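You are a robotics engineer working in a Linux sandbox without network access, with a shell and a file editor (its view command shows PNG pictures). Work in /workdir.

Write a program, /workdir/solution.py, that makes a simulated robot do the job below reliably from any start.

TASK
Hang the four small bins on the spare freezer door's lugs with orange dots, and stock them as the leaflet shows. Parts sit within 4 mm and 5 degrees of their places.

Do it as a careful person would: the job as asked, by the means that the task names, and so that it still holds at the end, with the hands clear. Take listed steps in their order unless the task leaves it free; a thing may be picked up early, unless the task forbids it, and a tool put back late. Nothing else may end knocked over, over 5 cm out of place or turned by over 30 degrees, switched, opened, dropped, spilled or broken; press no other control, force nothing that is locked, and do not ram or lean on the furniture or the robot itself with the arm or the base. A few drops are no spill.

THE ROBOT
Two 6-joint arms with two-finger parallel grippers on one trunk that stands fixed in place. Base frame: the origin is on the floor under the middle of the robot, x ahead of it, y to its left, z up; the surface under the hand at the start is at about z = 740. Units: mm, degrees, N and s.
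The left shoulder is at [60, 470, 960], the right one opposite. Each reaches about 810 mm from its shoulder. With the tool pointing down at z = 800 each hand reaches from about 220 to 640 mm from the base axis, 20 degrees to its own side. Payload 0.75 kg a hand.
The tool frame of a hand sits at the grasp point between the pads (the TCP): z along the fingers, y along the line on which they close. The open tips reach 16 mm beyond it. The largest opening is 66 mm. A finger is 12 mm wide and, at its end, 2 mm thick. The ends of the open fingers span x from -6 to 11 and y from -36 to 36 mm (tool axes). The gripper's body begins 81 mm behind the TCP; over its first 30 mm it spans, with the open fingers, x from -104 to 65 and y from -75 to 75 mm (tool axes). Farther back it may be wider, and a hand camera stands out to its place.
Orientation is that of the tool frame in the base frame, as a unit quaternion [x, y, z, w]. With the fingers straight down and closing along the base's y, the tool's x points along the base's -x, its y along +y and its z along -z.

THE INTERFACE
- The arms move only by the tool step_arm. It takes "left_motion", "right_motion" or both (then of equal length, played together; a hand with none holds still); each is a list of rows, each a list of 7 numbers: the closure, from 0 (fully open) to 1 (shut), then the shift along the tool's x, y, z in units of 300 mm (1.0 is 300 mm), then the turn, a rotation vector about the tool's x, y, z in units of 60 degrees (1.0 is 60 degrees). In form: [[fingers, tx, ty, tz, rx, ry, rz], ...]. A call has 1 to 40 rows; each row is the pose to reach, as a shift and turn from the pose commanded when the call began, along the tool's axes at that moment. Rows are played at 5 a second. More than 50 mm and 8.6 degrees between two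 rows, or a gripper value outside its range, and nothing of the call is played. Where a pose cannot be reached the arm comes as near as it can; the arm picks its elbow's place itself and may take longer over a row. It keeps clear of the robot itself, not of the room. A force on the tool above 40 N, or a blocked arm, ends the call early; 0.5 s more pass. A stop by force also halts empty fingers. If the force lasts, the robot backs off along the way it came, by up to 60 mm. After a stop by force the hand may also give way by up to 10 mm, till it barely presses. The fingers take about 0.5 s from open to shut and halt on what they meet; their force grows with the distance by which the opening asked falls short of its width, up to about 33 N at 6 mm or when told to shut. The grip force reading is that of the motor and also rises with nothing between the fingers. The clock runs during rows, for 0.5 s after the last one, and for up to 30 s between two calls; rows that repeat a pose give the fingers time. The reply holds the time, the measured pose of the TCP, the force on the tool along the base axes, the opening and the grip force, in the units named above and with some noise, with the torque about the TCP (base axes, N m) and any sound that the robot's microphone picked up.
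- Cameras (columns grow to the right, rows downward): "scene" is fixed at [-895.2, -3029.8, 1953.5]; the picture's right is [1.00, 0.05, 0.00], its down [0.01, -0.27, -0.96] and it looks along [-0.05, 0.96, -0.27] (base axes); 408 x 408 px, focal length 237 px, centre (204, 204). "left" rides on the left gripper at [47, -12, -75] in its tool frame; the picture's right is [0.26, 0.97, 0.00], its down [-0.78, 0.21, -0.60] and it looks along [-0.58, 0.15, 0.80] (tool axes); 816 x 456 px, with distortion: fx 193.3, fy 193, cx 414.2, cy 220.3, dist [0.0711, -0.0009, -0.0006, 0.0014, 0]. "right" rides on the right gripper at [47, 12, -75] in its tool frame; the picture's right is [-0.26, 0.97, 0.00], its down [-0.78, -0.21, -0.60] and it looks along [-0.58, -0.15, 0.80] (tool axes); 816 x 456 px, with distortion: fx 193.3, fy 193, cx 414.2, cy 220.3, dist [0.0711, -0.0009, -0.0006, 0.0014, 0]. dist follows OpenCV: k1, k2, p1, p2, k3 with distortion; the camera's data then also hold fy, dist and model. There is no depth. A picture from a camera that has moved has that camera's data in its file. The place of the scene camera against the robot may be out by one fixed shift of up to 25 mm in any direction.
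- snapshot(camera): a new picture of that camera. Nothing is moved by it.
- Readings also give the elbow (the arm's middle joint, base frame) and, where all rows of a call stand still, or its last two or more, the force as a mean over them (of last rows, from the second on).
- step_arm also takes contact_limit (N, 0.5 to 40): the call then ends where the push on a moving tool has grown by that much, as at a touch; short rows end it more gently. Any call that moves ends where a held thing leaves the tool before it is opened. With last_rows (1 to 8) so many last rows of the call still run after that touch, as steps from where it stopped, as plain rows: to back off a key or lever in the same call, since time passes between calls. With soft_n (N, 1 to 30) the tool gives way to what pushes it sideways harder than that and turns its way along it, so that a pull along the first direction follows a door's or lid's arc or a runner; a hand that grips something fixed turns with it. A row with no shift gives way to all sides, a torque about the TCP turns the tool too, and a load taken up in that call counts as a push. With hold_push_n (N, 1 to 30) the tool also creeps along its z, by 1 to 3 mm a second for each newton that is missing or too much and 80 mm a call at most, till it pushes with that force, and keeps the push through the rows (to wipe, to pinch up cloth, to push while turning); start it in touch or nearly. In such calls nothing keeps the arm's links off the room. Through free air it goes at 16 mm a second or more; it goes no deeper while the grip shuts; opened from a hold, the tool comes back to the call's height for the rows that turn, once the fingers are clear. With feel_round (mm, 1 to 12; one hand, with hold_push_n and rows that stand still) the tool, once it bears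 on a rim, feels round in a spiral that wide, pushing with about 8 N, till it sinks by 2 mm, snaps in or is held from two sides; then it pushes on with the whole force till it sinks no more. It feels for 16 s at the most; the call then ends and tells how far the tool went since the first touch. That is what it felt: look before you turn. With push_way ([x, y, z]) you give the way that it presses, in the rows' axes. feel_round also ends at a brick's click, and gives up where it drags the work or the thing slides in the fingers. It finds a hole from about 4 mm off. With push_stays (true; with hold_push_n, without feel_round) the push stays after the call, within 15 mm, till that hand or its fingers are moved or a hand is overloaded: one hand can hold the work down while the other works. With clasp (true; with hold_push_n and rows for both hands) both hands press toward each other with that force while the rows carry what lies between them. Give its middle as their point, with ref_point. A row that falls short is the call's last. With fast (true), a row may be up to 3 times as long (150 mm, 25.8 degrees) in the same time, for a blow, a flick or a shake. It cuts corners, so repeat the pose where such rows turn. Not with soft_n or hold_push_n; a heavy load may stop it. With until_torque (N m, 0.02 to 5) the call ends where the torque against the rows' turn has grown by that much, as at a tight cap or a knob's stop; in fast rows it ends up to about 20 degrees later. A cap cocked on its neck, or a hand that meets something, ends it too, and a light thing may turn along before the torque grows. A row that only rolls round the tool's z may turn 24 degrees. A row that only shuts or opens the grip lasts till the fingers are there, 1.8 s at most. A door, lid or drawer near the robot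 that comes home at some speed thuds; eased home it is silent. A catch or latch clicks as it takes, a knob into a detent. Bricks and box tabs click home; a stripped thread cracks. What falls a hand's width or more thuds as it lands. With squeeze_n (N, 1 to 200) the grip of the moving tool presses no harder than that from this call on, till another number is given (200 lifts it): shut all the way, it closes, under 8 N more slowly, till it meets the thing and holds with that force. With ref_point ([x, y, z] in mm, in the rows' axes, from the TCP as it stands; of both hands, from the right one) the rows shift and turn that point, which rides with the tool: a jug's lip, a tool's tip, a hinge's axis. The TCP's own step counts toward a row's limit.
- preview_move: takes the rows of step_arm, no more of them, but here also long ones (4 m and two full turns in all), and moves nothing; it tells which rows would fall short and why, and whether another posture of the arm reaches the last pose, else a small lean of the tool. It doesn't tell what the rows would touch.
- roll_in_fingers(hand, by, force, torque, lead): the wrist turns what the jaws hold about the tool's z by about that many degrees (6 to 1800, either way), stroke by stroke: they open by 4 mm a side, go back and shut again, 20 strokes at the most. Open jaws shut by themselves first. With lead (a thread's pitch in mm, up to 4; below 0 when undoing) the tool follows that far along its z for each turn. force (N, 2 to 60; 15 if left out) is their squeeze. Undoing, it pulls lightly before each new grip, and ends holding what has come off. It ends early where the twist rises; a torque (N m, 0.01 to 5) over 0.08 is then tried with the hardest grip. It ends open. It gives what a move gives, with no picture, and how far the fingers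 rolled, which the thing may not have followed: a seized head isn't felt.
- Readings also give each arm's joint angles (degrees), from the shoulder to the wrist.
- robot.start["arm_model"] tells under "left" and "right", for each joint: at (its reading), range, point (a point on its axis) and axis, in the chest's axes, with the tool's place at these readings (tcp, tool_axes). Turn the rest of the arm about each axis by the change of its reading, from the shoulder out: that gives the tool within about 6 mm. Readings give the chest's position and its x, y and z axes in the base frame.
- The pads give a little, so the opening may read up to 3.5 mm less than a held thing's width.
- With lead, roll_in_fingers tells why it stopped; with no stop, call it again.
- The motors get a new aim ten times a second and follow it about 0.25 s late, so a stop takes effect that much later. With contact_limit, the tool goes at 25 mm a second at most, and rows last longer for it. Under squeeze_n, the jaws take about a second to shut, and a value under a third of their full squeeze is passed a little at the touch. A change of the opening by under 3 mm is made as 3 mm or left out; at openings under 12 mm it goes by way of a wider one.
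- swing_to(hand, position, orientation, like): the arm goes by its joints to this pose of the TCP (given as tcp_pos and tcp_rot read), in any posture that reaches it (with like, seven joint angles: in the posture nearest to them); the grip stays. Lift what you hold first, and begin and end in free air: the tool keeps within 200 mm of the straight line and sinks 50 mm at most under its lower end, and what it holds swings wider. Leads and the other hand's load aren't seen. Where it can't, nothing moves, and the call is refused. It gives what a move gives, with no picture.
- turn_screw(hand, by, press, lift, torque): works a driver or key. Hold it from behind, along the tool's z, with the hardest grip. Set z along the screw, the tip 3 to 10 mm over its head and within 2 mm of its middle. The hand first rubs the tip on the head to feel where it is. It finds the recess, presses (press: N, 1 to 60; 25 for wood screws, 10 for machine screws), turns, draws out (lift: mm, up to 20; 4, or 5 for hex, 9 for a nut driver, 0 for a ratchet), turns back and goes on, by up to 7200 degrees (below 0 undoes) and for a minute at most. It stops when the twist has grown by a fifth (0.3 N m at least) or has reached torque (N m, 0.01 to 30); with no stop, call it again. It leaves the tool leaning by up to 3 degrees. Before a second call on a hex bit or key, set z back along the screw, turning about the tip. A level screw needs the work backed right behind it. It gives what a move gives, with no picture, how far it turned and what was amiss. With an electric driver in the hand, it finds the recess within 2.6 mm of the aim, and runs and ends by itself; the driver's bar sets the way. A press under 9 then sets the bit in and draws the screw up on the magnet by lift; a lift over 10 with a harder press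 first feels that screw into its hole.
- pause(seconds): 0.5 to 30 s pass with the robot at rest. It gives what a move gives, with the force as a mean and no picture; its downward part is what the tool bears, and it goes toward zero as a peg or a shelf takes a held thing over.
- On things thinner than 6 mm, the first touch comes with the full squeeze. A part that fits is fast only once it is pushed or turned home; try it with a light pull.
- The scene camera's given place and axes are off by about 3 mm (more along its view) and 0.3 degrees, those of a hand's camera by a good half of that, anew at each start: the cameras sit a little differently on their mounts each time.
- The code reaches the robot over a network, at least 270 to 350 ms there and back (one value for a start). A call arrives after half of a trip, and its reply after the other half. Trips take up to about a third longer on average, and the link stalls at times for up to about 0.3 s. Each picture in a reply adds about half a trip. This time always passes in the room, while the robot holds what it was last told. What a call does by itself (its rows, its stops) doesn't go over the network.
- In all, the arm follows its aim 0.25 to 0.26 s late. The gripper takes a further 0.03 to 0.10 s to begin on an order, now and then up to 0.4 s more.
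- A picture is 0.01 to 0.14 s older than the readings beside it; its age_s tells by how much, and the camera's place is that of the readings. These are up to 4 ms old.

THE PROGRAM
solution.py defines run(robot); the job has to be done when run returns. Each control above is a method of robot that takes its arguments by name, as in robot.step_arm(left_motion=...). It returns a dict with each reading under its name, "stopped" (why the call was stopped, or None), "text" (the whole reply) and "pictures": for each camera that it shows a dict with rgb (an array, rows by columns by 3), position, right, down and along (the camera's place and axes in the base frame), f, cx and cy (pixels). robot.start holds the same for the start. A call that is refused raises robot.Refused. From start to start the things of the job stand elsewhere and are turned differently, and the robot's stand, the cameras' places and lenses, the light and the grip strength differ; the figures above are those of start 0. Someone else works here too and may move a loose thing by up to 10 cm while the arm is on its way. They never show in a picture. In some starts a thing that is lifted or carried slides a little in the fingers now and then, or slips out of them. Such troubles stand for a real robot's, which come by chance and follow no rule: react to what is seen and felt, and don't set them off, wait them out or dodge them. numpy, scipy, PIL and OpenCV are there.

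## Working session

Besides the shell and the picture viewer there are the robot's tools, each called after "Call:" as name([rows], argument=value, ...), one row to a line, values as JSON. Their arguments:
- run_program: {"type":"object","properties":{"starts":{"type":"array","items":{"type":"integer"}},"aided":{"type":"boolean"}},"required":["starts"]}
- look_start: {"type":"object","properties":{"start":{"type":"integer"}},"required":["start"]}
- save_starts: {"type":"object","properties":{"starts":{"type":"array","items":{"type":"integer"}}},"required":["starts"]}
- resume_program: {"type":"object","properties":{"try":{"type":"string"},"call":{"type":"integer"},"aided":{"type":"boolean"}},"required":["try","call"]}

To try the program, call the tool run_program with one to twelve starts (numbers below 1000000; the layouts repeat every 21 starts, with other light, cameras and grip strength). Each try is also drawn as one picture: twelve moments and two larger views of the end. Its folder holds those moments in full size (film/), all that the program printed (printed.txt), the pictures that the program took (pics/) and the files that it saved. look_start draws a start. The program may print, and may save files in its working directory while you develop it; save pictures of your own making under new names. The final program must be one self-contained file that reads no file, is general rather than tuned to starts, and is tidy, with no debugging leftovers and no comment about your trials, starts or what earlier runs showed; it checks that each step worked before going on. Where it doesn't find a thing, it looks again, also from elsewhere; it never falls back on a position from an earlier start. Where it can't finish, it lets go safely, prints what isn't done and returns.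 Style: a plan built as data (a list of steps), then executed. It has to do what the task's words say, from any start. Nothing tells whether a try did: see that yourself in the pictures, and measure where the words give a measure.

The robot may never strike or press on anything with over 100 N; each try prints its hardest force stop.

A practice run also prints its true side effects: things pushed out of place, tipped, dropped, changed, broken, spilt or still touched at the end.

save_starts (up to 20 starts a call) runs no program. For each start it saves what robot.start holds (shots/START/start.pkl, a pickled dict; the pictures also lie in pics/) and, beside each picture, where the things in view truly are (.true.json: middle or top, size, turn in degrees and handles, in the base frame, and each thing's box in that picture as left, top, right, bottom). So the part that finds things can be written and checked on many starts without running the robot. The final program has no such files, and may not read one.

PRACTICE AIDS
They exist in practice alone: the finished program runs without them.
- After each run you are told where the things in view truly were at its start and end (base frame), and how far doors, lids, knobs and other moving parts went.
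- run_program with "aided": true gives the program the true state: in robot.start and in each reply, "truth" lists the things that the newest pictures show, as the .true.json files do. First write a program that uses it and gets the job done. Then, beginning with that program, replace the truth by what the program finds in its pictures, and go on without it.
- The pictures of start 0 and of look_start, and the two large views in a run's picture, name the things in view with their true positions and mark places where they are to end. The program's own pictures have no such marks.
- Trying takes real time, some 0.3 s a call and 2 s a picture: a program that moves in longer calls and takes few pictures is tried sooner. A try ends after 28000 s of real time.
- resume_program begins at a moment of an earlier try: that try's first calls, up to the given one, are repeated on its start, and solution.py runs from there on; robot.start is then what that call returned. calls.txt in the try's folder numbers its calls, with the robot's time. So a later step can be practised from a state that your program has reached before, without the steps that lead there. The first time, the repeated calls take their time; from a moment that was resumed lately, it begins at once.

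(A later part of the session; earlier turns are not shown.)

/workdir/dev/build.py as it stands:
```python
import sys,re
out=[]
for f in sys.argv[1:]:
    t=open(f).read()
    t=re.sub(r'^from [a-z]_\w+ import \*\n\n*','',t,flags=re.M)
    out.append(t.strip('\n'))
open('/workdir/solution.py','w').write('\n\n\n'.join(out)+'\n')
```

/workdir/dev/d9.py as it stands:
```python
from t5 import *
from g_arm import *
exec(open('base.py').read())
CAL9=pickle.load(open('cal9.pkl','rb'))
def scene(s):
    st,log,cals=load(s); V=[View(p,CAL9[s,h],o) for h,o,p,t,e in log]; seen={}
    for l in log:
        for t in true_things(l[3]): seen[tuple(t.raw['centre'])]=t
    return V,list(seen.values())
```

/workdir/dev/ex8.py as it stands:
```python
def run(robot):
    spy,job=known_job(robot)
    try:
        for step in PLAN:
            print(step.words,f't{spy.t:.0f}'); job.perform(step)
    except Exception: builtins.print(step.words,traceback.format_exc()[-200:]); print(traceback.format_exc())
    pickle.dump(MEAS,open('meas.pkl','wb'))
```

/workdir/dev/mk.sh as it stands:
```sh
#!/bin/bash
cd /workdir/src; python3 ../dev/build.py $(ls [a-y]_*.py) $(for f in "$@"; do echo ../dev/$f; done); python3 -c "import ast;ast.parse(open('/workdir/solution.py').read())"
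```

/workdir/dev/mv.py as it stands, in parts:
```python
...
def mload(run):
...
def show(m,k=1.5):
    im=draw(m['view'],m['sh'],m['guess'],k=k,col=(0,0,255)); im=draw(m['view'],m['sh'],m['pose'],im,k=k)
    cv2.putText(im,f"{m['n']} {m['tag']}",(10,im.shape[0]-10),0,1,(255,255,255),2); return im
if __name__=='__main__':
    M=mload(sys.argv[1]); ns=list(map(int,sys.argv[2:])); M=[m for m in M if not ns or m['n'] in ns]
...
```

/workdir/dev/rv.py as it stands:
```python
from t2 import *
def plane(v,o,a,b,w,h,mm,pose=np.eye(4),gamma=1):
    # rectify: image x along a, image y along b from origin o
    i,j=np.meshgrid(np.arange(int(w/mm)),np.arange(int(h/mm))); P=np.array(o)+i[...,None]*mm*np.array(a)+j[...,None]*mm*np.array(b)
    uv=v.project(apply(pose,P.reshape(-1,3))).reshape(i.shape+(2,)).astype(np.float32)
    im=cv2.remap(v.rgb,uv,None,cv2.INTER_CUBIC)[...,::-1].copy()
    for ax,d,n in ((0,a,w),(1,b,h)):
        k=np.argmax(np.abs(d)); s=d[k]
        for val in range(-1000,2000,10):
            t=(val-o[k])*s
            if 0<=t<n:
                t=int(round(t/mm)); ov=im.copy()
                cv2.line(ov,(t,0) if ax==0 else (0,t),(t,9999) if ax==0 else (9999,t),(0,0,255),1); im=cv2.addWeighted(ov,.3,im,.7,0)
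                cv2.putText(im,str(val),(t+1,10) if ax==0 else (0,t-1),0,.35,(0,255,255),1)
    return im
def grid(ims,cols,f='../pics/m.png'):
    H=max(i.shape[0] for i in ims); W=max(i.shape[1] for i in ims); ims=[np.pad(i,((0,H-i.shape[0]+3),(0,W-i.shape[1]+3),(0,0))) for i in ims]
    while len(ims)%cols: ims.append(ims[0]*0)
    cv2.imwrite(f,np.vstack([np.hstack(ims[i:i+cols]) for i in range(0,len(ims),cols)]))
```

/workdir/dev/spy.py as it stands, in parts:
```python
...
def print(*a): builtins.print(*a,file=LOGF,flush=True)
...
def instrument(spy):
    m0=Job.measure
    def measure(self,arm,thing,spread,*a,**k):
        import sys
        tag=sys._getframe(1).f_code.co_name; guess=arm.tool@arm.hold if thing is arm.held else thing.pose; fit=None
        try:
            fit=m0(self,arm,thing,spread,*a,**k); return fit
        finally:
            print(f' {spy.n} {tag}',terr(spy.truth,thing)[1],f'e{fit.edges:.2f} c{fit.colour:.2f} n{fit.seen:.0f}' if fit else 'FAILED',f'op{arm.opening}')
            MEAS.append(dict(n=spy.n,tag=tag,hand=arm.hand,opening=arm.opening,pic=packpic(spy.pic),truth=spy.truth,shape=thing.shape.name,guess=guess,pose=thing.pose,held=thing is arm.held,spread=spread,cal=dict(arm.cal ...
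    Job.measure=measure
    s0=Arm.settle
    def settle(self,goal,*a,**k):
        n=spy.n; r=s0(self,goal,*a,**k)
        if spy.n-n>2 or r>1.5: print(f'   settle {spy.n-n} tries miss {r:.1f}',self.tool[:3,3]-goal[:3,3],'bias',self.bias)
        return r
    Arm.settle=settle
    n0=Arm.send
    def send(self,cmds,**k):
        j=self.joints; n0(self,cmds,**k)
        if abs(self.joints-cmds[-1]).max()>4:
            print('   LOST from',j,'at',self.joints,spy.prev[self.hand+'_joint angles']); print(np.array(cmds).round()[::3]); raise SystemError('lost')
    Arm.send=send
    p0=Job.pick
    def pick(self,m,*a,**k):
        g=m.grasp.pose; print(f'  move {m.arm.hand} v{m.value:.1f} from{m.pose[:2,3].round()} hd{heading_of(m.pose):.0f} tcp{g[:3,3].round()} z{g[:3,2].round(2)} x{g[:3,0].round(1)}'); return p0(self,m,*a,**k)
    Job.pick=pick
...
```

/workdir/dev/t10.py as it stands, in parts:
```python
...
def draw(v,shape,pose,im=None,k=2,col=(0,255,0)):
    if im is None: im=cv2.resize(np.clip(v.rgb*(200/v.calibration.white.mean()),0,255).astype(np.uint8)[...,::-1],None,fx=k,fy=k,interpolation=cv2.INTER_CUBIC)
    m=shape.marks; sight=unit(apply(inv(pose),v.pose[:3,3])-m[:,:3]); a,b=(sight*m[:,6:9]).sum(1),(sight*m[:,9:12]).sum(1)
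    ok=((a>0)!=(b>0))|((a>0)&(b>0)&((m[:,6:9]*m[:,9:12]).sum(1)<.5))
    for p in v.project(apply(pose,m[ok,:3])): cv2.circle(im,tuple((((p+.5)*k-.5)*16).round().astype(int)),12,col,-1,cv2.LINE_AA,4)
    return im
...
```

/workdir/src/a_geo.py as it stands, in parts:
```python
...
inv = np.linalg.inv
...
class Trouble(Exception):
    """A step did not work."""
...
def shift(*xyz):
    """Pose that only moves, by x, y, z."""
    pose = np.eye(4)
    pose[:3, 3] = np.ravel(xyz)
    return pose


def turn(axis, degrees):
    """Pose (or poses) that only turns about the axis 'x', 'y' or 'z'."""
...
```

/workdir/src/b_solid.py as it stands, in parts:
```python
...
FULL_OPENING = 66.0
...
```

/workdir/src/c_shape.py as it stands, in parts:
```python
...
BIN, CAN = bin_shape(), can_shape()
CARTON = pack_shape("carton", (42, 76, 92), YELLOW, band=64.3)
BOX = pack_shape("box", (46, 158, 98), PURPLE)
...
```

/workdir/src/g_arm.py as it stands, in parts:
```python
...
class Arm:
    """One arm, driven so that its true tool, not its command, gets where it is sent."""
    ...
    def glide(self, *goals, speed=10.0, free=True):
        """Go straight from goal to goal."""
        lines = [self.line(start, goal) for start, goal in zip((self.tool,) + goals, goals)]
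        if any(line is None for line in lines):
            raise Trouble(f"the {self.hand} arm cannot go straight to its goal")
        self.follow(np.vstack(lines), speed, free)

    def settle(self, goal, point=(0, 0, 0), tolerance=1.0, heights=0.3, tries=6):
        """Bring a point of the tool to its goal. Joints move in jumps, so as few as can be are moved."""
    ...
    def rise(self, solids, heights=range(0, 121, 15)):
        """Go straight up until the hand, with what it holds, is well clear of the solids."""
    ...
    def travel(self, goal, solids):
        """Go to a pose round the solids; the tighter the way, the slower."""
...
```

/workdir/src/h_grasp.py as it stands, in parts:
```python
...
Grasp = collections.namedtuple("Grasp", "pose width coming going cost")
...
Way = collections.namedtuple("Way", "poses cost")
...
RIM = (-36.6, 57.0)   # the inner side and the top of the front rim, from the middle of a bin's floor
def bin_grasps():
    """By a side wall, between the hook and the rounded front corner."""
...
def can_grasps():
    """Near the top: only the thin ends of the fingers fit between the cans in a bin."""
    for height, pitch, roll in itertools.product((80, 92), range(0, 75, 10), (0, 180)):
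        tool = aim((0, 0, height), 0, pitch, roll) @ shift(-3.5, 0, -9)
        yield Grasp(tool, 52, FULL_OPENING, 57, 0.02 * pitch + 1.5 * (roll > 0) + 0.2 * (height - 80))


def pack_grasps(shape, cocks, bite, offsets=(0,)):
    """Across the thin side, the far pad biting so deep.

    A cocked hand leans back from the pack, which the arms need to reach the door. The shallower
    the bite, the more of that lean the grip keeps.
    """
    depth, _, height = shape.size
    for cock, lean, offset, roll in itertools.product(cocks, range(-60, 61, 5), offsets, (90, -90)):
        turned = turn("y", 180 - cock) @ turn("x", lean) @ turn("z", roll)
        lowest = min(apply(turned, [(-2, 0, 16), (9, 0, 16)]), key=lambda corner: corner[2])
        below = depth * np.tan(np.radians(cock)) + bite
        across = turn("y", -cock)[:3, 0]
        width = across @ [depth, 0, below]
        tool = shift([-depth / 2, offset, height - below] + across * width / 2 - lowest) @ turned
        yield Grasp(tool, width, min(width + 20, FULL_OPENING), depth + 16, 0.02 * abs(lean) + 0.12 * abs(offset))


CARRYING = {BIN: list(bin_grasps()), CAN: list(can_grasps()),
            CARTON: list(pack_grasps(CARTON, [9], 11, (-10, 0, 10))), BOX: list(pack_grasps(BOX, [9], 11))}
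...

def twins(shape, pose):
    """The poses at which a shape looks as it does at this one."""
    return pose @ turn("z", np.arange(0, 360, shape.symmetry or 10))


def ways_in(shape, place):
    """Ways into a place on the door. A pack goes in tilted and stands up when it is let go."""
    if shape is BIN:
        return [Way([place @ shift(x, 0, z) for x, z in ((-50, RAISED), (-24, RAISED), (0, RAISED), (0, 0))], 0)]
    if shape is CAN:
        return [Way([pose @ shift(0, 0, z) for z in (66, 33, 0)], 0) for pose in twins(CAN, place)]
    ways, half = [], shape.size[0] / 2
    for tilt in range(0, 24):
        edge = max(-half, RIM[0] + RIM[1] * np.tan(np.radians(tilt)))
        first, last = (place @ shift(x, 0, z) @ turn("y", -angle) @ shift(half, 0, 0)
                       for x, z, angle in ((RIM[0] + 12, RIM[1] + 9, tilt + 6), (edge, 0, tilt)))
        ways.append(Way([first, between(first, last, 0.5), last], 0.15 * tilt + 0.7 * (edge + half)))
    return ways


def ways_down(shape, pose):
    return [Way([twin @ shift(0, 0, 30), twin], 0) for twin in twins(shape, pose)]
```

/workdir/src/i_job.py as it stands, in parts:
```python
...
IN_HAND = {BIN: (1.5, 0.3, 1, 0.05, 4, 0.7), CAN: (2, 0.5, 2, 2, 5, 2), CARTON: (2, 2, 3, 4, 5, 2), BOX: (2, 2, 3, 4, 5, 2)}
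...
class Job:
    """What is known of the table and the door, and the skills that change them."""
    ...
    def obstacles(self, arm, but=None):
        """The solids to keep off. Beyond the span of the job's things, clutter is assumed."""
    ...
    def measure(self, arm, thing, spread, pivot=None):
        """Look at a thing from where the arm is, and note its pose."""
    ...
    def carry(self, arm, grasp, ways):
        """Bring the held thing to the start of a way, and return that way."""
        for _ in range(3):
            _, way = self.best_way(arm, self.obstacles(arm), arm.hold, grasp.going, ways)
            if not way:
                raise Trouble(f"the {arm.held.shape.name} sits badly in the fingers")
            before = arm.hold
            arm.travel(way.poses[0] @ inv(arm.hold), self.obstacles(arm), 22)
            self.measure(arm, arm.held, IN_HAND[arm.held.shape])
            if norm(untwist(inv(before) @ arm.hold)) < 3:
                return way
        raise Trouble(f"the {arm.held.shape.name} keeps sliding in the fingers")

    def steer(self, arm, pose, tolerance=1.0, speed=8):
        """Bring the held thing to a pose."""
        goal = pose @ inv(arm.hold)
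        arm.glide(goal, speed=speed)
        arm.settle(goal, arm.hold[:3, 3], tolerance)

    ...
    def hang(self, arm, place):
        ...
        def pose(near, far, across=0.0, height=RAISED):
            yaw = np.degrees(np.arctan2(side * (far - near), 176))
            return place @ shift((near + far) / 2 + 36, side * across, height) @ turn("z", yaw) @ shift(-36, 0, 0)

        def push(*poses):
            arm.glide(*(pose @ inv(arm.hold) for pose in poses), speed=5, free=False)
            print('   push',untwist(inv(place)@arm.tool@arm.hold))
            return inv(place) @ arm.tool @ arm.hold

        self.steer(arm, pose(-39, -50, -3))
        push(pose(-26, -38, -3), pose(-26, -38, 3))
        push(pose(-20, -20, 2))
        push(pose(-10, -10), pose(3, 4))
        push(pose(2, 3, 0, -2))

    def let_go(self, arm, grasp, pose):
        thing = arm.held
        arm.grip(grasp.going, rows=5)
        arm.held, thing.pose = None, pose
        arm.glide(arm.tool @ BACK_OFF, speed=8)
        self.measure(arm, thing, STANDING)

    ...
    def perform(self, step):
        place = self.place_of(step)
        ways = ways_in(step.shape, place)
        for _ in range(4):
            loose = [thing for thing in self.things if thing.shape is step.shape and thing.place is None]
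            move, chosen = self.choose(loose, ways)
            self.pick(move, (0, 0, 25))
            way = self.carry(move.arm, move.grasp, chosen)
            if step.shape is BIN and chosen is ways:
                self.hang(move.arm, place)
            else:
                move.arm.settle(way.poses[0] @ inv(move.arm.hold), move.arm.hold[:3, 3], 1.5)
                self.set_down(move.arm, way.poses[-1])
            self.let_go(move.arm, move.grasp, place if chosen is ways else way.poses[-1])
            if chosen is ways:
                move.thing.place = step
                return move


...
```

```bash
cd /workdir/src && python3 - <<'E'
s=open('h_grasp.py').read()
s=s.replace('''def pack_grasps(shape, cocks, bite, offsets=(0,)):''','''def pack_grasps(shape, bites, offsets=(0,)):''')
s=s.replace('''    """Across the thin side, the far pad biting so deep.
''','''    """Across the thin side, cocked by so many degrees, with the far pad biting so deep.
''')
s=s.replace('''    for cock, lean, offset, roll in itertools.product(cocks, range(-60, 61, 5), offsets, (90, -90)):''','''    for (cock, bite), lean, offset, roll in itertools.product(bites, range(-60, 61, 5), offsets, (90, -90)):''')
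s=s.replace('''        yield Grasp(tool, width, min(width + 20, FULL_OPENING), depth + 16, 0.02 * abs(lean) + 0.12 * abs(offset))
''','''        yield Grasp(tool, width, min(width + 20, FULL_OPENING), depth + 16,
                    0.02 * abs(lean) + 0.12 * abs(offset) + 0.25 * max(11 - bite, 0) ** 1.5)
''')
a=s.index('CARRYING = '); b=s.index('def twins')
s=s[:a]+'''COCKED = ((9, 11), (13, 8), (16, 6))
CARRYING = {BIN: list(bin_grasps()), CAN: list(can_grasps()),
            CARTON: list(pack_grasps(CARTON, COCKED, (-10, 0, 10))), BOX: list(pack_grasps(BOX, COCKED))}
PASSING = {**CARRYING, **{shape: list(pack_grasps(shape, [(0, 28)])) for shape in (CARTON, BOX)}}
NUDGING = {**CARRYING, **{shape: list(pack_grasps(shape, [(cock, 5) for cock in range(20, 35, 2)]))
                          for shape in (CARTON, BOX)}}


'''+s[b:]
a=s.index('    if shape is CAN:\n        return [Way('); b=s.index('def ways_down')
s=s[:a]+'''    if shape is CAN:
        return [Way([place @ shift(x, 0, z) @ twin for x, z in ((-60, 104), (0, 104), (0, 62), (0, 0))], 0)
                for twin in twins(CAN, np.eye(4))]
    ways, half = [], shape.size[0] / 2
    for tilt in range(0, 24):
        edge = max(-half, RIM[0] + RIM[1] * np.tan(np.radians(tilt)))
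        stations = ((RIM[0] - 33, RIM[1] + 16, tilt + 6), (RIM[0] + 12, RIM[1] + 9, tilt + 6), (edge, 0, tilt))
        ways.append(Way([place @ shift(x, 0, z) @ turn("y", -angle) @ shift(half, 0, 0) for x, z, angle in stations],
                        0.15 * tilt + 1.5 * (edge + half)))
    return ways


'''+s[b:]
open('h_grasp.py','w').write(s)

s=open('i_job.py').read()
s=s.replace('''            arm.travel(way.poses[0] @ inv(arm.hold), self.obstacles(arm), 22)
''','''            arm.rise(self.obstacles(arm))
            arm.travel(way.poses[0] @ inv(arm.hold), self.obstacles(arm))
''')
s=s.replace('''        for _ in range(3):
            _, way = self.best_way''','''        arm.rise(self.obstacles(arm))
        for _ in range(3):
            _, way = self.best_way''').replace('''            arm.rise(self.obstacles(arm))
            arm.travel(way''','''            arm.travel(way''')
a=s.index('        def push(*poses):'); b=s.index('    def let_go')
s=s[:a]+'''        def push(*poses):
            arm.glide(*(pose @ inv(arm.hold) for pose in poses), speed=5, free=False)
            if (inv(poses[-1]) @ arm.tool @ arm.hold)[0, 3] < -8:
                raise Trouble("the bin catches on the door")

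        self.steer(arm, pose(-39, -50, -3))
        push(pose(-26, -38, -3), pose(-26, -38, 3))
        push(pose(-20, -20, 2))
        push(pose(-5, -5))
        self.measure(arm, arm.held, IN_HAND[BIN])
        self.steer(arm, pose(-3, -3))
        push(pose(1.5, 2.5))
        push(pose(1.5, 2.5, 0, -2))

'''+s[b:]
s=s.replace('''                move.arm.settle(way.poses[0] @ inv(move.arm.hold), move.arm.hold[:3, 3], 1.5)
''','''                for pose in way.poses[1:-1]:
                    self.steer(move.arm, pose, 1.2)
''')
s=s.replace('-57.5)','-56)').replace(' 57.5)',' 56)')
open('i_job.py','w').write(s)
E
cd ../dev; python3 p1.py 0 10 2>&1 | cut -c1-200
```

```text
start 0 10
bin  l v-0.4 from[503. 239.] hd0 tcp[-17. -87.  58.] z[ 0.6  0.  -0.8] x[0.8 0.  0.6] | room0.5 tilt0 hd0 [  37   49   60  -29   46 -126] 0.4s
bin  l v-5.9 from[397. 239.] hd0 tcp[-17.  87.  58.] z[ 0.6  0.  -0.8] x[0.8 0.  0.6] | room-0.2 tilt0 hd0 [  41   53   43  -26   58 -131] 0.3s
can  l v10.3 from[399.  35.] hd-100 tcp[-5.  0. 88.] z[ 0.8  0.  -0.6] x[-0.6  0.  -0.8] | room12.7 tilt0 hd-50 [ 21  40  79  56  26 -73] 4.0s
can  l v1.1 from[399. -49.] hd-75 tcp[-7.  0. 86.] z[ 0.9  0.  -0.3] x[-0.3  0.  -0.9] | room3.6 tilt0 hd-40 [  16   37   99  135   32 -148] 3.0s
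can  l v-5.5 from[ 410. -142.] hd-44 tcp[ -3.   0. 101.] z[ 0.6  0.  -0.8] x[-0.8  0.  -0.6] | room-0.3 tilt0 hd50 [ 31  51  50 -41  76  90] 1.8s
carton  r v-3.3 from[ 475. -233.] hd166 tcp[-4. 13. 98.] z[ 0.3  0.3 -0.9] x[ 0.1 -0.9 -0.3] | room7.3 tilt16 hd0 [ 41  56  31  -5  56 -53] 28.5s
carton  r v-7.6 from[ 399. -233.] hd-177 tcp[ -4. -13.  98.] z[ 0.2  0.6 -0.7] x[ 0.2 -0.8 -0.6] | room3.9 tilt16 hd0 [ 40  63  22  18  48 -69] 15.2s
bin  l v-7.1 from[397. 451.] hd0 tcp[-13. -87.  63.] z[ 0.7  0.  -0.7] x[-0.7  0.  -0.7] | room0.4 tilt0 hd0 [ 39  38  49 -31  59  47] 0.2s
bin RELAY l v11.7 from[503. 451.] hd0 tcp[-18. -87.  61.] z[ 0.7  0.  -0.7] x[0.7 0.  0.7] | room15.0 tilt0 hd0 [ 54  32 110 -80  36 -58] 0.3s
bin  l v-4.6 from[450. 239.] hd0 tcp[-19.  87.  64.] z[ 0.9  0.  -0.5] x[0.5 0.  0.9] | room2.1 tilt0 hd0 [  45   38   49  -49   55 -120] 0.0s
box  l v7.2 from[499. -35.] hd2 tcp[ -4.  -3. 103.] z[ 0.3 -0.3 -0.9] x[ 0.1  0.9 -0.3] | room14.8 tilt14 hd0 [ 22  26  58   9  62 -75] 4.3s
start 10 10
bin  l v-0.4 from[503. 289.] hd0 tcp[-17. -87.  58.] z[ 0.6  0.  -0.8] x[0.8 0.  0.6] | room0.5 tilt0 hd0 [  33   43   72  -30   39 -128] 0.3s
bin  l v-7.4 from[397. 289.] hd0 tcp[-17.  87.  58.] z[ 0.6  0.  -0.8] x[0.8 0.  0.6] | room0.5 tilt0 hd0 [  37   44   60  -27   49 -130] 0.2s
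can  l v10.4 from[399.  85.] hd-110 tcp[-5.  0. 88.] z[ 0.8  0.  -0.6] x[-0.6  0.  -0.8] | room12.7 tilt0 hd-50 [ 16  37  84  62  29 -82] 4.4s
can  l v2.0 from[399.   1.] hd-75 tcp[-7.  0. 86.] z[ 0.9  0.  -0.3] x[-0.3  0.  -0.9] | room4.6 tilt0 hd-40 [  10   35  102  128   37 -145] 3.1s
can RELAY l v-3.3 from[ 522. -121.] hd-46 tcp[-9. -0. 95.] z[ 0.8  0.  -0.6] x[0.6 0.  0.8] | room15.0 tilt0 hd10 [ 36  24 120 -95  34 -50] 2.7s
can  l v-1.8 from[503. 289.] hd70 tcp[ -3.   0. 101.] z[ 0.6  0.  -0.8] x[-0.8  0.  -0.6] | room2.0 tilt0 hd50 [ 27  44  62 -42  69  91] 2.0s
carton  l v3.1 from[ 399. -183.] hd3 tcp[-4.  5. 97.] z[ 0.2 -0.7 -0.7] x[ 0.2  0.7 -0.7] | room10.7 tilt15 hd0 [ 33  48  53  40  37 -93] 27.3s
no arm can bring a carton to its place
bin  l v-12.0 from[397. 501.] hd0 tcp[-18. -87.  60.] z[ 0.6  0.  -0.8] x[0.8 0.  0.6] | room1.4 tilt0 hd0 [  34   32   59  -25   58 -139] 0.2s
bin RELAY l v6.8 from[503. 501.] hd0 tcp[-18. -87.  61.] z[ 0.7  0.  -0.7] x[0.7 0.  0.7] | room10.9 tilt0 hd20 [ 44  39  95 -65  45 -67] 0.3s
bin  l v-2.9 from[503. 289.] hd20 tcp[-18.  87.  61.] z[ 0.7  0.  -0.7] x[0.7 0.  0.7] | room1.4 tilt0 hd0 [  38   36   44  -29   65 -137] 0.0s
box  l v7.8 from[499.  15.] hd2 tcp[ -4.   1. 101.] z[ 0.3 -0.2 -0.9] x[-0.  -1.   0.2] | room15.0 tilt14 hd0 [ 20  23  60   0  65 107] 4.7s
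```

```bash
cd /workdir/dev; python3 - <<'E'
s=open('spy.py').read()
a=s.index('    n0=Arm.send'); b=s.index('    p0=Job.pick')
s=s[:a]+'''    t0=Arm.route
    def route(self,goal,solids,margin):
        t=time.time(); p=t0(self,goal,solids,margin)
        if p is None or margin<24 or time.time()-t>2: print(f'   route m{margin}',None if p is None else len(p),f'{time.time()-t:.1f}s')
        return p
    Arm.route=route
'''+s[b:]
open('spy.py','w').write(s)
E
./mk.sh base.py spy.py ex8.py
```

```text
(no output)
```

Call:
run_program(starts=[0,2,3,12], aided=true)

```text
start 0: the program ran to its end; ended at 572 s after 199 calls; force stops 0; side effects: mini bin is still touched; picture: runs/024_start0/film.png
truly, at the start (base frame, mm): small door bin middle [397.0, 451.0, 774.0], turned -90.0 degrees; small door bin middle [397.0, 239.0, 774.0], turned -90.0 degrees; small door bin middle [503.0, 451.0, 774.0], turned -90.0 degrees; small door bin middle [503.0, 239.0, 774.0], turned -90.0 degrees; peach nectar can middle [399.0, 35.0, 793.0], turned -110.0 degrees; peach nectar can middle [399.0, -49.0, 793.0], turned -85.0 degrees; peach nectar can middle [410.0, -142.0, 793.0], turned 116.0 degrees; lemon ice carton middle [399.0, -233.0, 790.0], turned -87.0 degrees; lemon ice carton middle [475.0, -233.0, 790.0], turned 76.0 degrees; freeze pop box middle [499.0, -35.0, 793.0], turned -88.0 degrees; blue t-shirt middle [490.0, -495.0, 779.0], its own corners (two of the hem, then the upper outer ends) [[409.0, -490.0, 746.0], [485.0, -472.0, 745.0], [506.0, -593.0, 745.0], [429.0, -422.0, 747.0]], the middle of its top edge [582.0, -548.0, 746.0], 17% lying open; white tub middle [481.0, -505.0, 777.0], turned -90.0 degrees
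truly, at the end (base frame, mm): small door bin middle [394.0, 450.0, 872.0], turned -89.0 degrees; small door bin middle [628.0, 7.0, 867.0], turned -90.0 degrees; small door bin middle [503.0, 451.0, 774.0], turned -90.0 degrees; small door bin middle [627.0, 222.0, 822.0], turned -90.0 degrees; peach nectar can middle [630.0, 165.0, 845.0], turned -59.0 degrees; peach nectar can middle [629.0, 217.0, 845.0], turned -58.0 degrees; peach nectar can middle [628.0, 278.0, 845.0], turned 170.0 degrees; lemon ice carton middle [630.0, 46.0, 887.0], turned 91.0 degrees; lemon ice carton middle [644.0, -33.0, 887.0], turned -89.0 degrees; freeze pop box middle [499.0, -35.0, 793.0], turned -88.0 degrees; bin tray middle [451.0, 345.0, 747.0], turned -90.0 degrees; blue t-shirt middle [490.0, -495.0, 779.0], its own corners (two of the hem, then the upper outer ends) [[409.0, -490.0, 746.0], [485.0, -472.0, 745.0], [506.0, -593.0, 745.0], [429.0, -422.0, 747.0]], the middle of its top edge [582.0, -548.0, 746.0], 17% lying open; spare freezer door middle [685.0, 116.0, 981.0], turned -90.0 degrees; white tub middle [481.0, -505.0, 777.0], turned -90.0 degrees; red tub middle [476.0, 758.0, 777.0], turned -90.0 degrees; green shorts middle [477.0, 767.0, 777.0], its own corners (two of the hem, then the upper outer ends) [[425.0, 776.0, 745.0], [430.0, 659.0, 745.0], [538.0, 644.0, 747.0], [565.0, 794.0, 747.0]], the middle of its top edge [493.0, 689.0, 745.0], 18% lying open
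hang the upper left bin move.arm, move.grasp, chosen)
  File "solution.py", line 1275, in carry
    raise Trouble(f"the {arm.held.shape.name} sits badly in the fingers")
<run_path>.Trouble: the bin sits badly in the fingers

start 2: the program ran to its end; ended at 600 s after 221 calls; force stops 0; side effects: none; picture: runs/024_start2/film.png
truly, at the start (base frame, mm): small door bin middle [397.0, 451.0, 774.0], turned -90.0 degrees; small door bin middle [397.0, 239.0, 774.0], turned -90.0 degrees; small door bin middle [503.0, 451.0, 774.0], turned -90.0 degrees; small door bin middle [503.0, 239.0, 774.0], turned -90.0 degrees; peach nectar can middle [399.0, 35.0, 793.0], turned -110.0 degrees; peach nectar can middle [399.0, -49.0, 793.0], turned -85.0 degrees; peach nectar can middle [624.0, -194.0, 789.0], turned -89.0 degrees; lemon ice carton middle [399.0, -233.0, 790.0], turned -87.0 degrees; lemon ice carton middle [488.0, -234.0, 790.0], turned 29.0 degrees; freeze pop box middle [499.0, -35.0, 793.0], turned -88.0 degrees; blue t-shirt middle [490.0, -495.0, 779.0], its own corners (two of the hem, then the upper outer ends) [[409.0, -490.0, 746.0], [485.0, -472.0, 745.0], [506.0, -593.0, 745.0], [429.0, -422.0, 747.0]], the middle of its top edge [582.0, -548.0, 746.0], 17% lying open; white tub middle [481.0, -505.0, 777.0], turned -90.0 degrees
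truly, at the end (base frame, mm): small door bin middle [627.0, 10.0, 867.0], turned -90.0 degrees; small door bin middle [503.0, 451.0, 774.0], turned -90.0 degrees; small door bin middle [629.0, 223.0, 822.0], turned -90.0 degrees; peach nectar can middle [631.0, 164.0, 845.0], turned -63.0 degrees; peach nectar can middle [630.0, 216.0, 845.0], turned -48.0 degrees; peach nectar can middle [626.0, 277.0, 845.0], turned -1.0 degrees; lemon ice carton middle [399.0, -233.0, 790.0], turned -87.0 degrees; lemon ice carton middle [635.0, -33.0, 887.0], turned 91.0 degrees; freeze pop box middle [499.0, -35.0, 793.0], turned -88.0 degrees; spare freezer door middle [686.0, 117.0, 981.0], turned -90.0 degrees; stock tray middle [451.0, -105.0, 747.0], turned -90.0 degrees; bin tray middle [451.0, 345.0, 747.0], turned -90.0 degrees
truly, parts that move: white pizza box back wall turns from 90 (shut) to 0 (open) degrees: -0 at the start, -0 to -0 on the way, -0 at the end; white pizza box lid turns from 90 (shut) to 0 (open) degrees: 0 at the start, 0 to 0 on the way, 0 at the end
stand the right carton in the lower right bin ,spread,*a,**k); return fit
  File "solution.py", line 1170, in measure
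    raise Trouble(f"the {thing.shape.name} is not where it should be")
<run_path>.Trouble: the carton is not where it should be

start 3: the program ran to its end; ended at 433 s after 160 calls; force stops 0; side effects: lemon ice is still touched; picture: runs/024_start3/film.png
truly, at the start (base frame, mm): small door bin middle [397.0, 451.0, 774.0], turned -90.0 degrees; small door bin middle [397.0, 239.0, 774.0], turned -90.0 degrees; small door bin middle [503.0, 451.0, 774.0], turned -90.0 degrees; small door bin middle [503.0, 239.0, 774.0], turned -90.0 degrees; peach nectar can middle [416.0, 29.0, 793.0], turned 111.0 degrees; peach nectar can middle [391.0, -63.0, 793.0], turned -84.0 degrees; peach nectar can middle [376.0, -161.0, 793.0], turned -92.0 degrees; lemon ice carton middle [395.0, -247.0, 790.0], turned -86.0 degrees; lemon ice carton middle [488.0, -201.0, 790.0], turned 5.0 degrees; freeze pop box middle [491.0, -46.0, 793.0], turned -87.0 degrees; blue t-shirt middle [490.0, -495.0, 779.0], its own corners (two of the hem, then the upper outer ends) [[409.0, -490.0, 746.0], [485.0, -472.0, 745.0], [506.0, -593.0, 745.0], [429.0, -422.0, 747.0]], the middle of its top edge [582.0, -548.0, 746.0], 17% lying open; white tub middle [481.0, -505.0, 777.0], turned -90.0 degrees
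truly, at the end (base frame, mm): small door bin middle [397.0, 451.0, 774.0], turned -90.0 degrees; small door bin middle [628.0, 8.0, 867.0], turned -90.0 degrees; small door bin middle [503.0, 451.0, 774.0], turned -90.0 degrees; small door bin middle [627.0, 221.0, 822.0], turned -90.0 degrees; peach nectar can middle [630.0, 222.0, 845.0], turned -49.0 degrees; peach nectar can middle [628.0, 277.0, 845.0], turned 1.0 degrees; lemon ice carton middle [395.0, -247.0, 790.0], turned -86.0 degrees; lemon ice carton middle [554.0, -35.0, 961.0], turned 92.0 degrees; freeze pop box middle [491.0, -46.0, 793.0], turned -87.0 degrees; spare freezer door middle [685.0, 116.0, 981.0], turned -90.0 degrees; stock tray middle [444.0, -117.0, 747.0], turned -89.0 degrees; bin tray middle [451.0, 345.0, 747.0], turned -90.0 degrees
stand the right carton in the lower right bin ,spread,*a,**k); return fit
  File "solution.py", line 1170, in measure
    raise Trouble(f"the {thing.shape.name} is not where it should be")
<run_path>.Trouble: the carton is not where it should be

start 12: the program ran to its end; ended at 362 s after 141 calls; force stops 0; side effects: none; picture: runs/024_start12/film.png
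truly, at the start (base frame, mm): small door bin middle [395.0, 442.0, 774.0], turned -90.0 degrees; small door bin middle [393.0, 230.0, 774.0], turned -90.0 degrees; small door bin middle [501.0, 441.0, 774.0], turned -90.0 degrees; small door bin middle [499.0, 229.0, 774.0], turned -90.0 degrees; peach nectar can middle [400.0, 16.0, 793.0], turned -168.0 degrees; peach nectar can middle [382.0, -78.0, 793.0], turned -90.0 degrees; peach nectar can middle [633.0, -237.0, 789.0], turned -174.0 degrees; lemon ice carton middle [378.0, -217.0, 790.0], turned 159.0 degrees; lemon ice carton middle [462.0, -268.0, 790.0], turned 75.0 degrees; freeze pop box middle [483.0, -73.0, 793.0], turned -93.0 degrees; blue t-shirt middle [490.0, -495.0, 779.0], its own corners (two of the hem, then the upper outer ends) [[409.0, -490.0, 746.0], [485.0, -472.0, 745.0], [506.0, -593.0, 745.0], [429.0, -422.0, 747.0]], the middle of its top edge [582.0, -548.0, 746.0], 17% lying open; white tub middle [481.0, -505.0, 777.0], turned -90.0 degrees; spare freezer door middle [685.0, 116.0, 981.0], turned -90.0 degrees
truly, at the end (base frame, mm): small door bin middle [628.0, 7.0, 867.0], turned -90.0 degrees; small door bin middle [501.0, 441.0, 774.0], turned -90.0 degrees; small door bin middle [627.0, 221.0, 822.0], turned -90.0 degrees; peach nectar can middle [629.0, 166.0, 845.0], turned -119.0 degrees; peach nectar can middle [628.0, 221.0, 845.0], turned -50.0 degrees; peach nectar can middle [400.0, 16.0, 793.0], turned -139.0 degrees; lemon ice carton middle [378.0, -217.0, 790.0], turned 159.0 degrees; lemon ice carton middle [462.0, -268.0, 790.0], turned 75.0 degrees; freeze pop box middle [483.0, -73.0, 793.0], turned -93.0 degrees; stock tray middle [429.0, -138.0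, 747.0], turned -95.0 degrees; spare freezer door middle [685.0, 116.0, 981.0], turned -90.0 degrees; bin tray middle [448.0, 335.0, 747.0], turned -90.0 degrees
stand the left can in the lower left bin ~~~~~~~~~~^^^^^^^^^^^^^
  File "solution.py", line 1240, in choose
    raise Trouble(f"no arm can bring a {things[0].shape.name} to its place")
<run_path>.Trouble: no arm can bring a can to its place
```

```bash
cd /workdir/runs; grep -v '^  *File\|^    [a-z~^ ]' 024_start0/log.txt | cut -c1-190 | sed -n '8,100p'
```

```text
 21 hang true[621. 222. 844.] yaw0 tilt2/5 err[ 0.6  0.7 -1.7] dyaw0.0 tilt0.1 e0.70 c0.72 n56 op2.2
 27 let_go true[627. 222. 822.] yaw0 tilt2/3 err[-0.5 -0.  -1.4] dyaw-0.2 tilt0.0 e0.65 c0.85 n122 op12.2
hang the lower right bin t64
  move left v-6.7 from[397. 239.] hd0 tcp[-17.  87.  58.] z[ 0.6  0.  -0.8] x[0.8 0.  0.6]
 30 pick true[397. 239. 774.] yaw0 tilt0/0 err[ 0.9  0.3 -0.9] dyaw-0.2 tilt0.0 e0.79 c0.89 n141 op24.4
   settle 0 tries miss 1.9 [-1.4  1.3  0.4] bias [ 0.2 -0.1  0.2 -0.3 -0.   0.3]
 35 pick true[396. 239. 774.] yaw-1 tilt0/0 err[ 0.7 -0.1 -0.6] dyaw0.2 tilt0.0 e0.73 c0.83 n96 op2.2
 37 pick true[394. 239. 796.] yaw-1 tilt1/2 err[0.8 1.2 0.7] dyaw0.5 tilt1.2 e0.67 c0.82 n96 op2.2
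 40 carry true[576.   7. 887.] yaw-1 tilt1/3 err[-0.1  0.7  0.3] dyaw0.8 tilt0.3 e0.70 c0.86 n96 op2.2
 46 hang true[622.   8. 889.] yaw-1 tilt1/4 err[0.2 1.1 0.6] dyaw1.1 tilt0.1 e0.64 c0.83 n78 op2.2
 52 let_go true[628.   7. 867.] yaw0 tilt0/0 err[ 0.7  1.2 -1. ] dyaw0.2 tilt0.0 e0.74 c0.89 n115 op12.2
stand the right can in the lower left bin t130
  move left v10.3 from[399.  35.] hd-100 tcp[-5.  0. 88.] z[ 0.8  0.  -0.6] x[-0.6  0.  -0.8]
 55 pick true[399.  35. 793.] yaw-20 tilt0/0 err[0.3 0.5 0.3] dyaw0.0 tilt0.0 e0.88 c0.84 n72 op65.5
 61 pick true[397.  36. 812.] yaw-20 tilt0/0 err[ 0.7  0.7 -0.1] dyaw0.0 tilt1.0 e0.93 c0.82 n40 op48.5
 64 carry true[565. 167. 942.] yaw30 tilt0/0 err[ 0.   0.9 -0.3] dyaw0.0 tilt0.9 e0.67 c0.82 n40 op48.5
   settle 6 tries miss 1.0 [-0.8  0.8 -2.1] bias [ 0.1 -0.3 -0.2  0.  -0.3 -0. ]
   settle 3 tries miss 0.6 [0.8 0.1 0.2] bias [ 0.  -0.4  0.   0.2 -0.3 -0.2]
 80 let_go true[631. 166. 845.] yaw31 tilt2/2 err[ 0.1 -0.8 -1.6] dyaw0.0 tilt0.0 e0.81 c0.85 n80 op56.6
stand the middle can in the lower left bin t202
  move left v1.6 from[399. -49.] hd-55 tcp[-3.  0. 89.] z[ 0.6  0.  -0.8] x[-0.8  0.  -0.6]
 83 pick true[399. -49. 793.] yaw5 tilt0/0 err[0.2 0.4 0. ] dyaw0.0 tilt0.0 e0.81 c0.84 n93 op65.5
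   settle 4 tries miss 0.3 [-0.1  0.1  0.1] bias [ 0.  -0.1  0.3 -0.3 -0.  -0.2]
 91 pick true[398. -47. 813.] yaw5 tilt1/1 err[-1.2  1.8  2.1] dyaw0.0 tilt1.5 e0.70 c0.81 n50 op48.5
 94 carry true[569. 223. 936.] yaw31 tilt3/3 err[0.  1.  1.9] dyaw0.0 tilt2.0 e0.54 c0.83 n51 op48.5
 96 carry true[567. 221. 945.] yaw31 tilt1/1 err[ 0.6  1.2 -0.6] dyaw0.0 tilt1.2 e0.64 c0.83 n52 op48.5
   settle 3 tries miss 0.7 [0.1 0.1 2.2] bias [ 0.1 -0.4  0.2 -0.4 -0.5  0.2]
 109 let_go true[629. 219. 845.] yaw32 tilt2/2 err[ 0.5 -0.1 -1.6] dyaw0.0 tilt0.0 e0.82 c0.80 n92 op57.4
stand the left can in the lower left bin t273
  move left v-4.3 from[ 410. -142.] hd-54 tcp[ -3.   0. 101.] z[ 0.6  0.  -0.8] x[-0.8  0.  -0.6]
 112 pick true[ 410. -142.  793.] yaw26 tilt0/0 err[-0.2  0.2  0.3] dyaw0.0 tilt0.0 e0.74 c0.83 n91 op65.9
   settle 0 tries miss 1.6 [-1.3  0.8  2. ] bias [ 0.1  0.1  0.  -0.1 -0.3 -0.1]
 118 pick true[ 410. -141.  815.] yaw26 tilt1/1 err[-0.9  0.1  0.6] dyaw0.0 tilt0.9 e0.77 c0.84 n73 op48.1
 121 carry true[569. 280. 943.] yaw81 tilt0/0 err[ 0.4  0.1 -0.4] dyaw0.0 tilt0.5 e0.72 c0.82 n73 op48.1
   settle 6 tries miss 0.7 [-0.3  0.2 -0.2] bias [ 0.1 -0.4  0.  -0.3 -0.1  0.1]
 135 let_go true[628. 278. 845.] yaw80 tilt2/2 err[ 0.3  1.  -1.8] dyaw0.0 tilt0.0 e0.80 c0.80 n91 op57.4
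stand the right carton in the lower right bin t340
  move right v-2.0 from[ 475. -233.] hd166 tcp[-4. 13. 98.] z[ 0.3  0.3 -0.9] x[ 0.1 -0.9 -0.3]
 140 pick true[ 475. -233.  790.] yaw-14 tilt0/0 err[-0.5  0.1  0.3] dyaw-0.3 tilt0.0 e0.85 c0.86 n109 op65.9
 145 pick true[ 474. -233.  811.] yaw-14 tilt1/1 err[-2.4 -0.6 -0.6] dyaw-0.1 tilt1.5 e0.73 c0.61 n72 op40.7
 149 carry true[563. -36. 955.] yaw0 tilt26/11 err[-3.9  0.1 -0.4] dyaw-0.4 tilt24.3 e0.51 c0.84 n68 op39.6
 151 carry true[562. -33. 958.] yaw2 tilt27/10 err[-2.8  0.3 -0.4] dyaw-1.1 tilt26.2 e0.50 c0.84 n67 op39.6
   settle 6 tries miss 2.3 [-0.1  0.5  1.7] bias [-0.1 -0.6 -0.  -0.  -0.6 -0.1]
 163 let_go true[643. -30. 887.] yaw1 tilt0/0 err[ 0.9  0.5 -0.5] dyaw-0.2 tilt0.0 e0.71 c0.76 n146 op57.7
stand the left carton in the lower right bin t446
  move right v-4.9 from[ 399. -233.] hd-177 tcp[-4. -5. 97.] z[ 0.2  0.7 -0.7] x[ 0.2 -0.7 -0.7]
 166 pick true[ 399. -233.  790.] yaw3 tilt0/0 err[-0.6  0.1  0.7] dyaw0.2 tilt0.0 e0.91 c0.87 n85 op65.5
   settle 0 tries miss 1.9 [1.4 0.5 3.7] bias [-0.   0.  -0.3  0.1 -0.2  0. ]
   settle 3 tries miss 0.6 [-0.   0.6  0.1] bias [-0.   0.2  0.   0.1 -0.2 -0.1]
 173 pick true[ 398. -233.  810.] yaw3 tilt0/1 err[-1.6 -2.5  0.1] dyaw-2.0 tilt1.3 e0.57 c0.85 n60 op40.7
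 177 carry true[559.  47. 954.] yaw2 tilt22/12 err[ 1.4  5.1 -0.3] dyaw-0.6 tilt22.9 e0.52 c0.77 n61 op40.7
 184 let_go true[630.  46. 887.] yaw1 tilt1/1 err[ 0.  -0.6 -0.5] dyaw-0.8 tilt0.0 e0.71 c0.52 n122 op58.5
hang the upper left bin t527
  move left v-6.8 from[397. 451.] hd0 tcp[-13. -87.  63.] z[ 0.7  0.  -0.7] x[-0.7  0.  -0.7]
 188 pick true[397. 451. 774.] yaw0 tilt0/0 err[ 0.2 -0.4 -0.2] dyaw0.0 tilt0.0 e0.78 c0.81 n166 op24.1
   settle 1 tries miss 1.5 [ 0.5 -1.3 -0.2] bias [ 0.2 -0.4 -0.1  0.   0.1 -0. ]
   settle 4 tries miss 0.9 [-0.1  0.7 -0.6] bias [ 0.2 -0.2 -0.1  0.1  0.1 -0.2]
 196 pick true[397. 450. 774.] yaw0 tilt0/0 err[-0.5  0.1 -0.4] dyaw0.1 tilt0.0 e0.75 c0.79 n107 op2.2
 198 pick true[396. 449. 799.] yaw0 tilt0/1 err[-1.  -0.5  0.8] dyaw-1.3 tilt1.3 e0.68 c0.84 n109 op2.2
Traceback (most recent call last):
<run_path>.Trouble: the bin sits badly in the fingers
```

```bash
cd /workdir/dev; python3 mv.py 024_start0 145 149 173 177; cd ../runs; for s in 2 3; do grep -v '^  *File\|^    [a-z~^ ]' 024_start$s/log.txt | cut -c1-190 | sed -n '/right carton/,$p'; done
```

```text
stand the right carton in the lower right bin t498
  move right v-0.8 from[ 488. -234.] hd-61 tcp[-4. 13. 98.] z[ 0.3  0.3 -0.9] x[ 0.1 -0.9 -0.3]
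 196 pick true[ 488. -234.  790.] yaw-61 tilt0/0 err[0.1 0.7 0.2] dyaw0.4 tilt0.0 e0.90 c0.91 n108 op65.8
   settle 0 tries miss 1.7 [1.6 0.4 1. ] bias [-0.  -0.1  0.2 -0.2 -0.   0. ]
 200 pick true[ 487. -236.  810.] yaw-60 tilt1/0 err[ 0.5  1.  -0.5] dyaw-0.3 tilt2.6 e0.84 c0.90 n72 op41.0
 203 carry true[560. -34. 961.] yaw1 tilt22/10 err[-0.9  0.7 -0.6] dyaw-0.3 tilt24.3 e0.71 c0.90 n72 op41.0
   settle 6 tries miss 1.6 [ 0.4 -1.6  0.2] bias [ 0.  -0.3 -0.3 -0.1 -0.1  0.1]
   settle 6 tries miss 1.1 [-0.1  0.8 -2.7] bias [ 0.  -0.2  0.  -0.1 -0.3 -0. ]
 221 let_go true[635. -33. 887.] yaw1 tilt2/2 err[-6.5 -0.1 -2. ] dyaw-1.0 tilt0.0 FAILED op57.9
Traceback (most recent call last):
<run_path>.Trouble: the carton is not where it should be

stand the right carton in the lower right bin t365
  move right v0.0 from[ 488. -201.] hd-85 tcp[-4. 13. 98.] z[ 0.3  0.3 -0.9] x[ 0.1 -0.9 -0.3]
 151 pick true[ 488. -200.  790.] yaw-85 tilt0/0 err[ 0.1 -0.7  0.2] dyaw0.5 tilt0.0 e0.85 c0.90 n115 op66.0
 157 pick true[ 488. -200.  809.] yaw-84 tilt1/1 err[ 1.8 -3.6 -0.5] dyaw-2.5 tilt4.3 e0.53 c0.87 n78 op42.1
 160 carry true[554. -35. 961.] yaw2 tilt21/12 err[2.3 1.8 0.6] dyaw-1.8 tilt24.7 FAILED op42.0
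Traceback (most recent call last):
<run_path>.Trouble: the carton is not where it should be
```

View /workdir/dev/pics/m.png

```text
The path /workdir/dev/pics/m.png does not exist. Please provide a valid path.
```

View /workdir/pics/m.png

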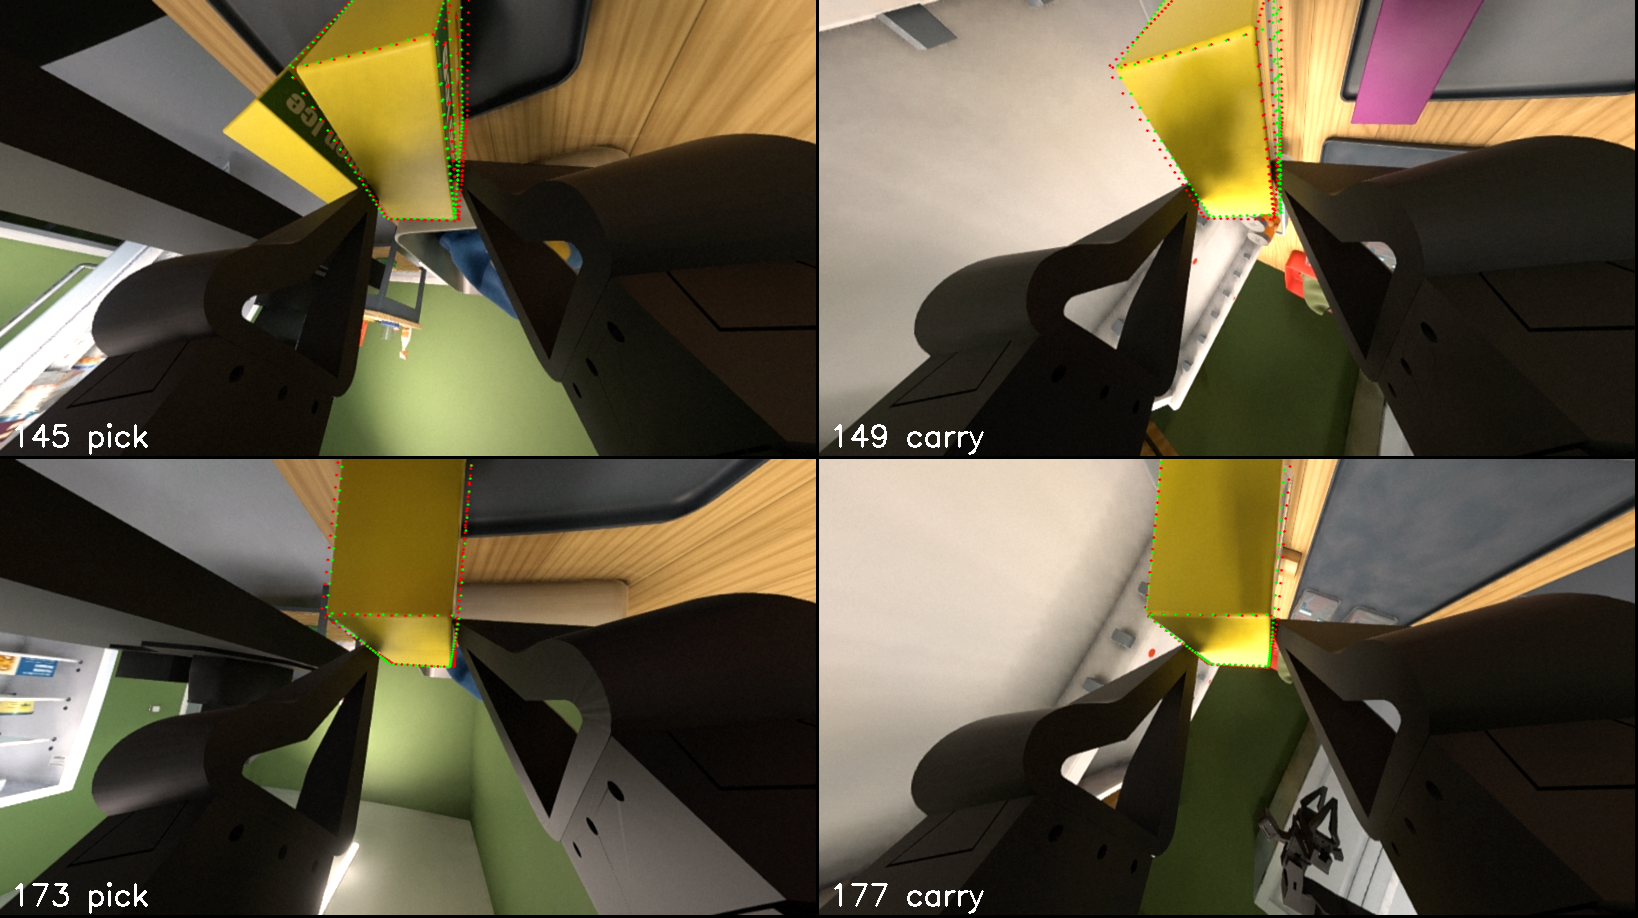

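```bash
cd /workdir/dev; cat t10.py | head -40; cat > z1.py <<'E'
from mv import *
def crop(m,pose=None,k=3,box=(270,0,500,240)):
    im=draw(m['view'],m['sh'],m['pose'] if pose is None else pose,k=k); x0,y0,x1,y1=box
    im=im[y0*k:y1*k,x0*k:x1*k].copy(); cv2.putText(im,f"{m['n']}",(10,im.shape[0]-10),0,1,(255,255,255),2); return im
if __name__=='__main__':
    ims=[]
    for a in sys.argv[1:]:
        r,ns=a.split(':'); M=mload(r)
        ims+=[crop(m) for m in M if str(m['n']) in ns.split(',')]
    grid(ims,min(len(ims),3) if len(ims)!=4 else 2)
E
python3 z1.py 024_start0:149,177 024_start3:157,160
```

```text
from d9 import *
def draw(v,shape,pose,im=None,k=2,col=(0,255,0)):
    if im is None: im=cv2.resize(np.clip(v.rgb*(200/v.calibration.white.mean()),0,255).astype(np.uint8)[...,::-1],None,fx=k,fy=k,interpolation=cv2.INTER_CUBIC)
    m=shape.marks; sight=unit(apply(inv(pose),v.pose[:3,3])-m[:,:3]); a,b=(sight*m[:,6:9]).sum(1),(sight*m[:,9:12]).sum(1)
    ok=((a>0)!=(b>0))|((a>0)&(b>0)&((m[:,6:9]*m[:,9:12]).sum(1)<.5))
    for p in v.project(apply(pose,m[ok,:3])): cv2.circle(im,tuple((((p+.5)*k-.5)*16).round().astype(int)),12,col,-1,cv2.LINE_AA,4)
    return im
def perr(shape,true,pose):
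    e=untwist(inv(true@shape.middle)@pose@shape.middle); e[:3]=true[:3,:3]@e[:3]
    e[5]=0 if not shape.symmetry else (e[5]+shape.symmetry/2)%shape.symmetry-shape.symmetry/2
    return e
if __name__=='__main__':
  rng=np.random.default_rng(0); E={}
  for s in SS:
    V,T=scene(s); D=[x.moved(shift(626,166 if s==10 else 116,740)) for x in DOOR[:6]]
    for t in T:
        so=[x for u in T if u is not t and u.shape is not BIN for x in u.solids]+D
        vs=V[:10] if t.shape is BIN else V[10:]
        t0=time.time(); f=Fit(t.shape,t.pose@twist(rng.normal(0,1,6)*[3,3,1.5,0,0,3]),vs,[4,4,2,.01,.01,4],so)
        e=perr(t.shape,t.pose,f.pose); E.setdefault(t.shape.name,[]).append(np.r_[e[[0,1,2,5]],f.edges*10,f.colour*10,f.seen,time.time()-t0])
  for k,x in E.items(): print(k,'mean',np.mean(x,0),'sd',np.std(x,0),'min',np.min(x,0),'max',np.max(x,0),sep='\n  ')
```

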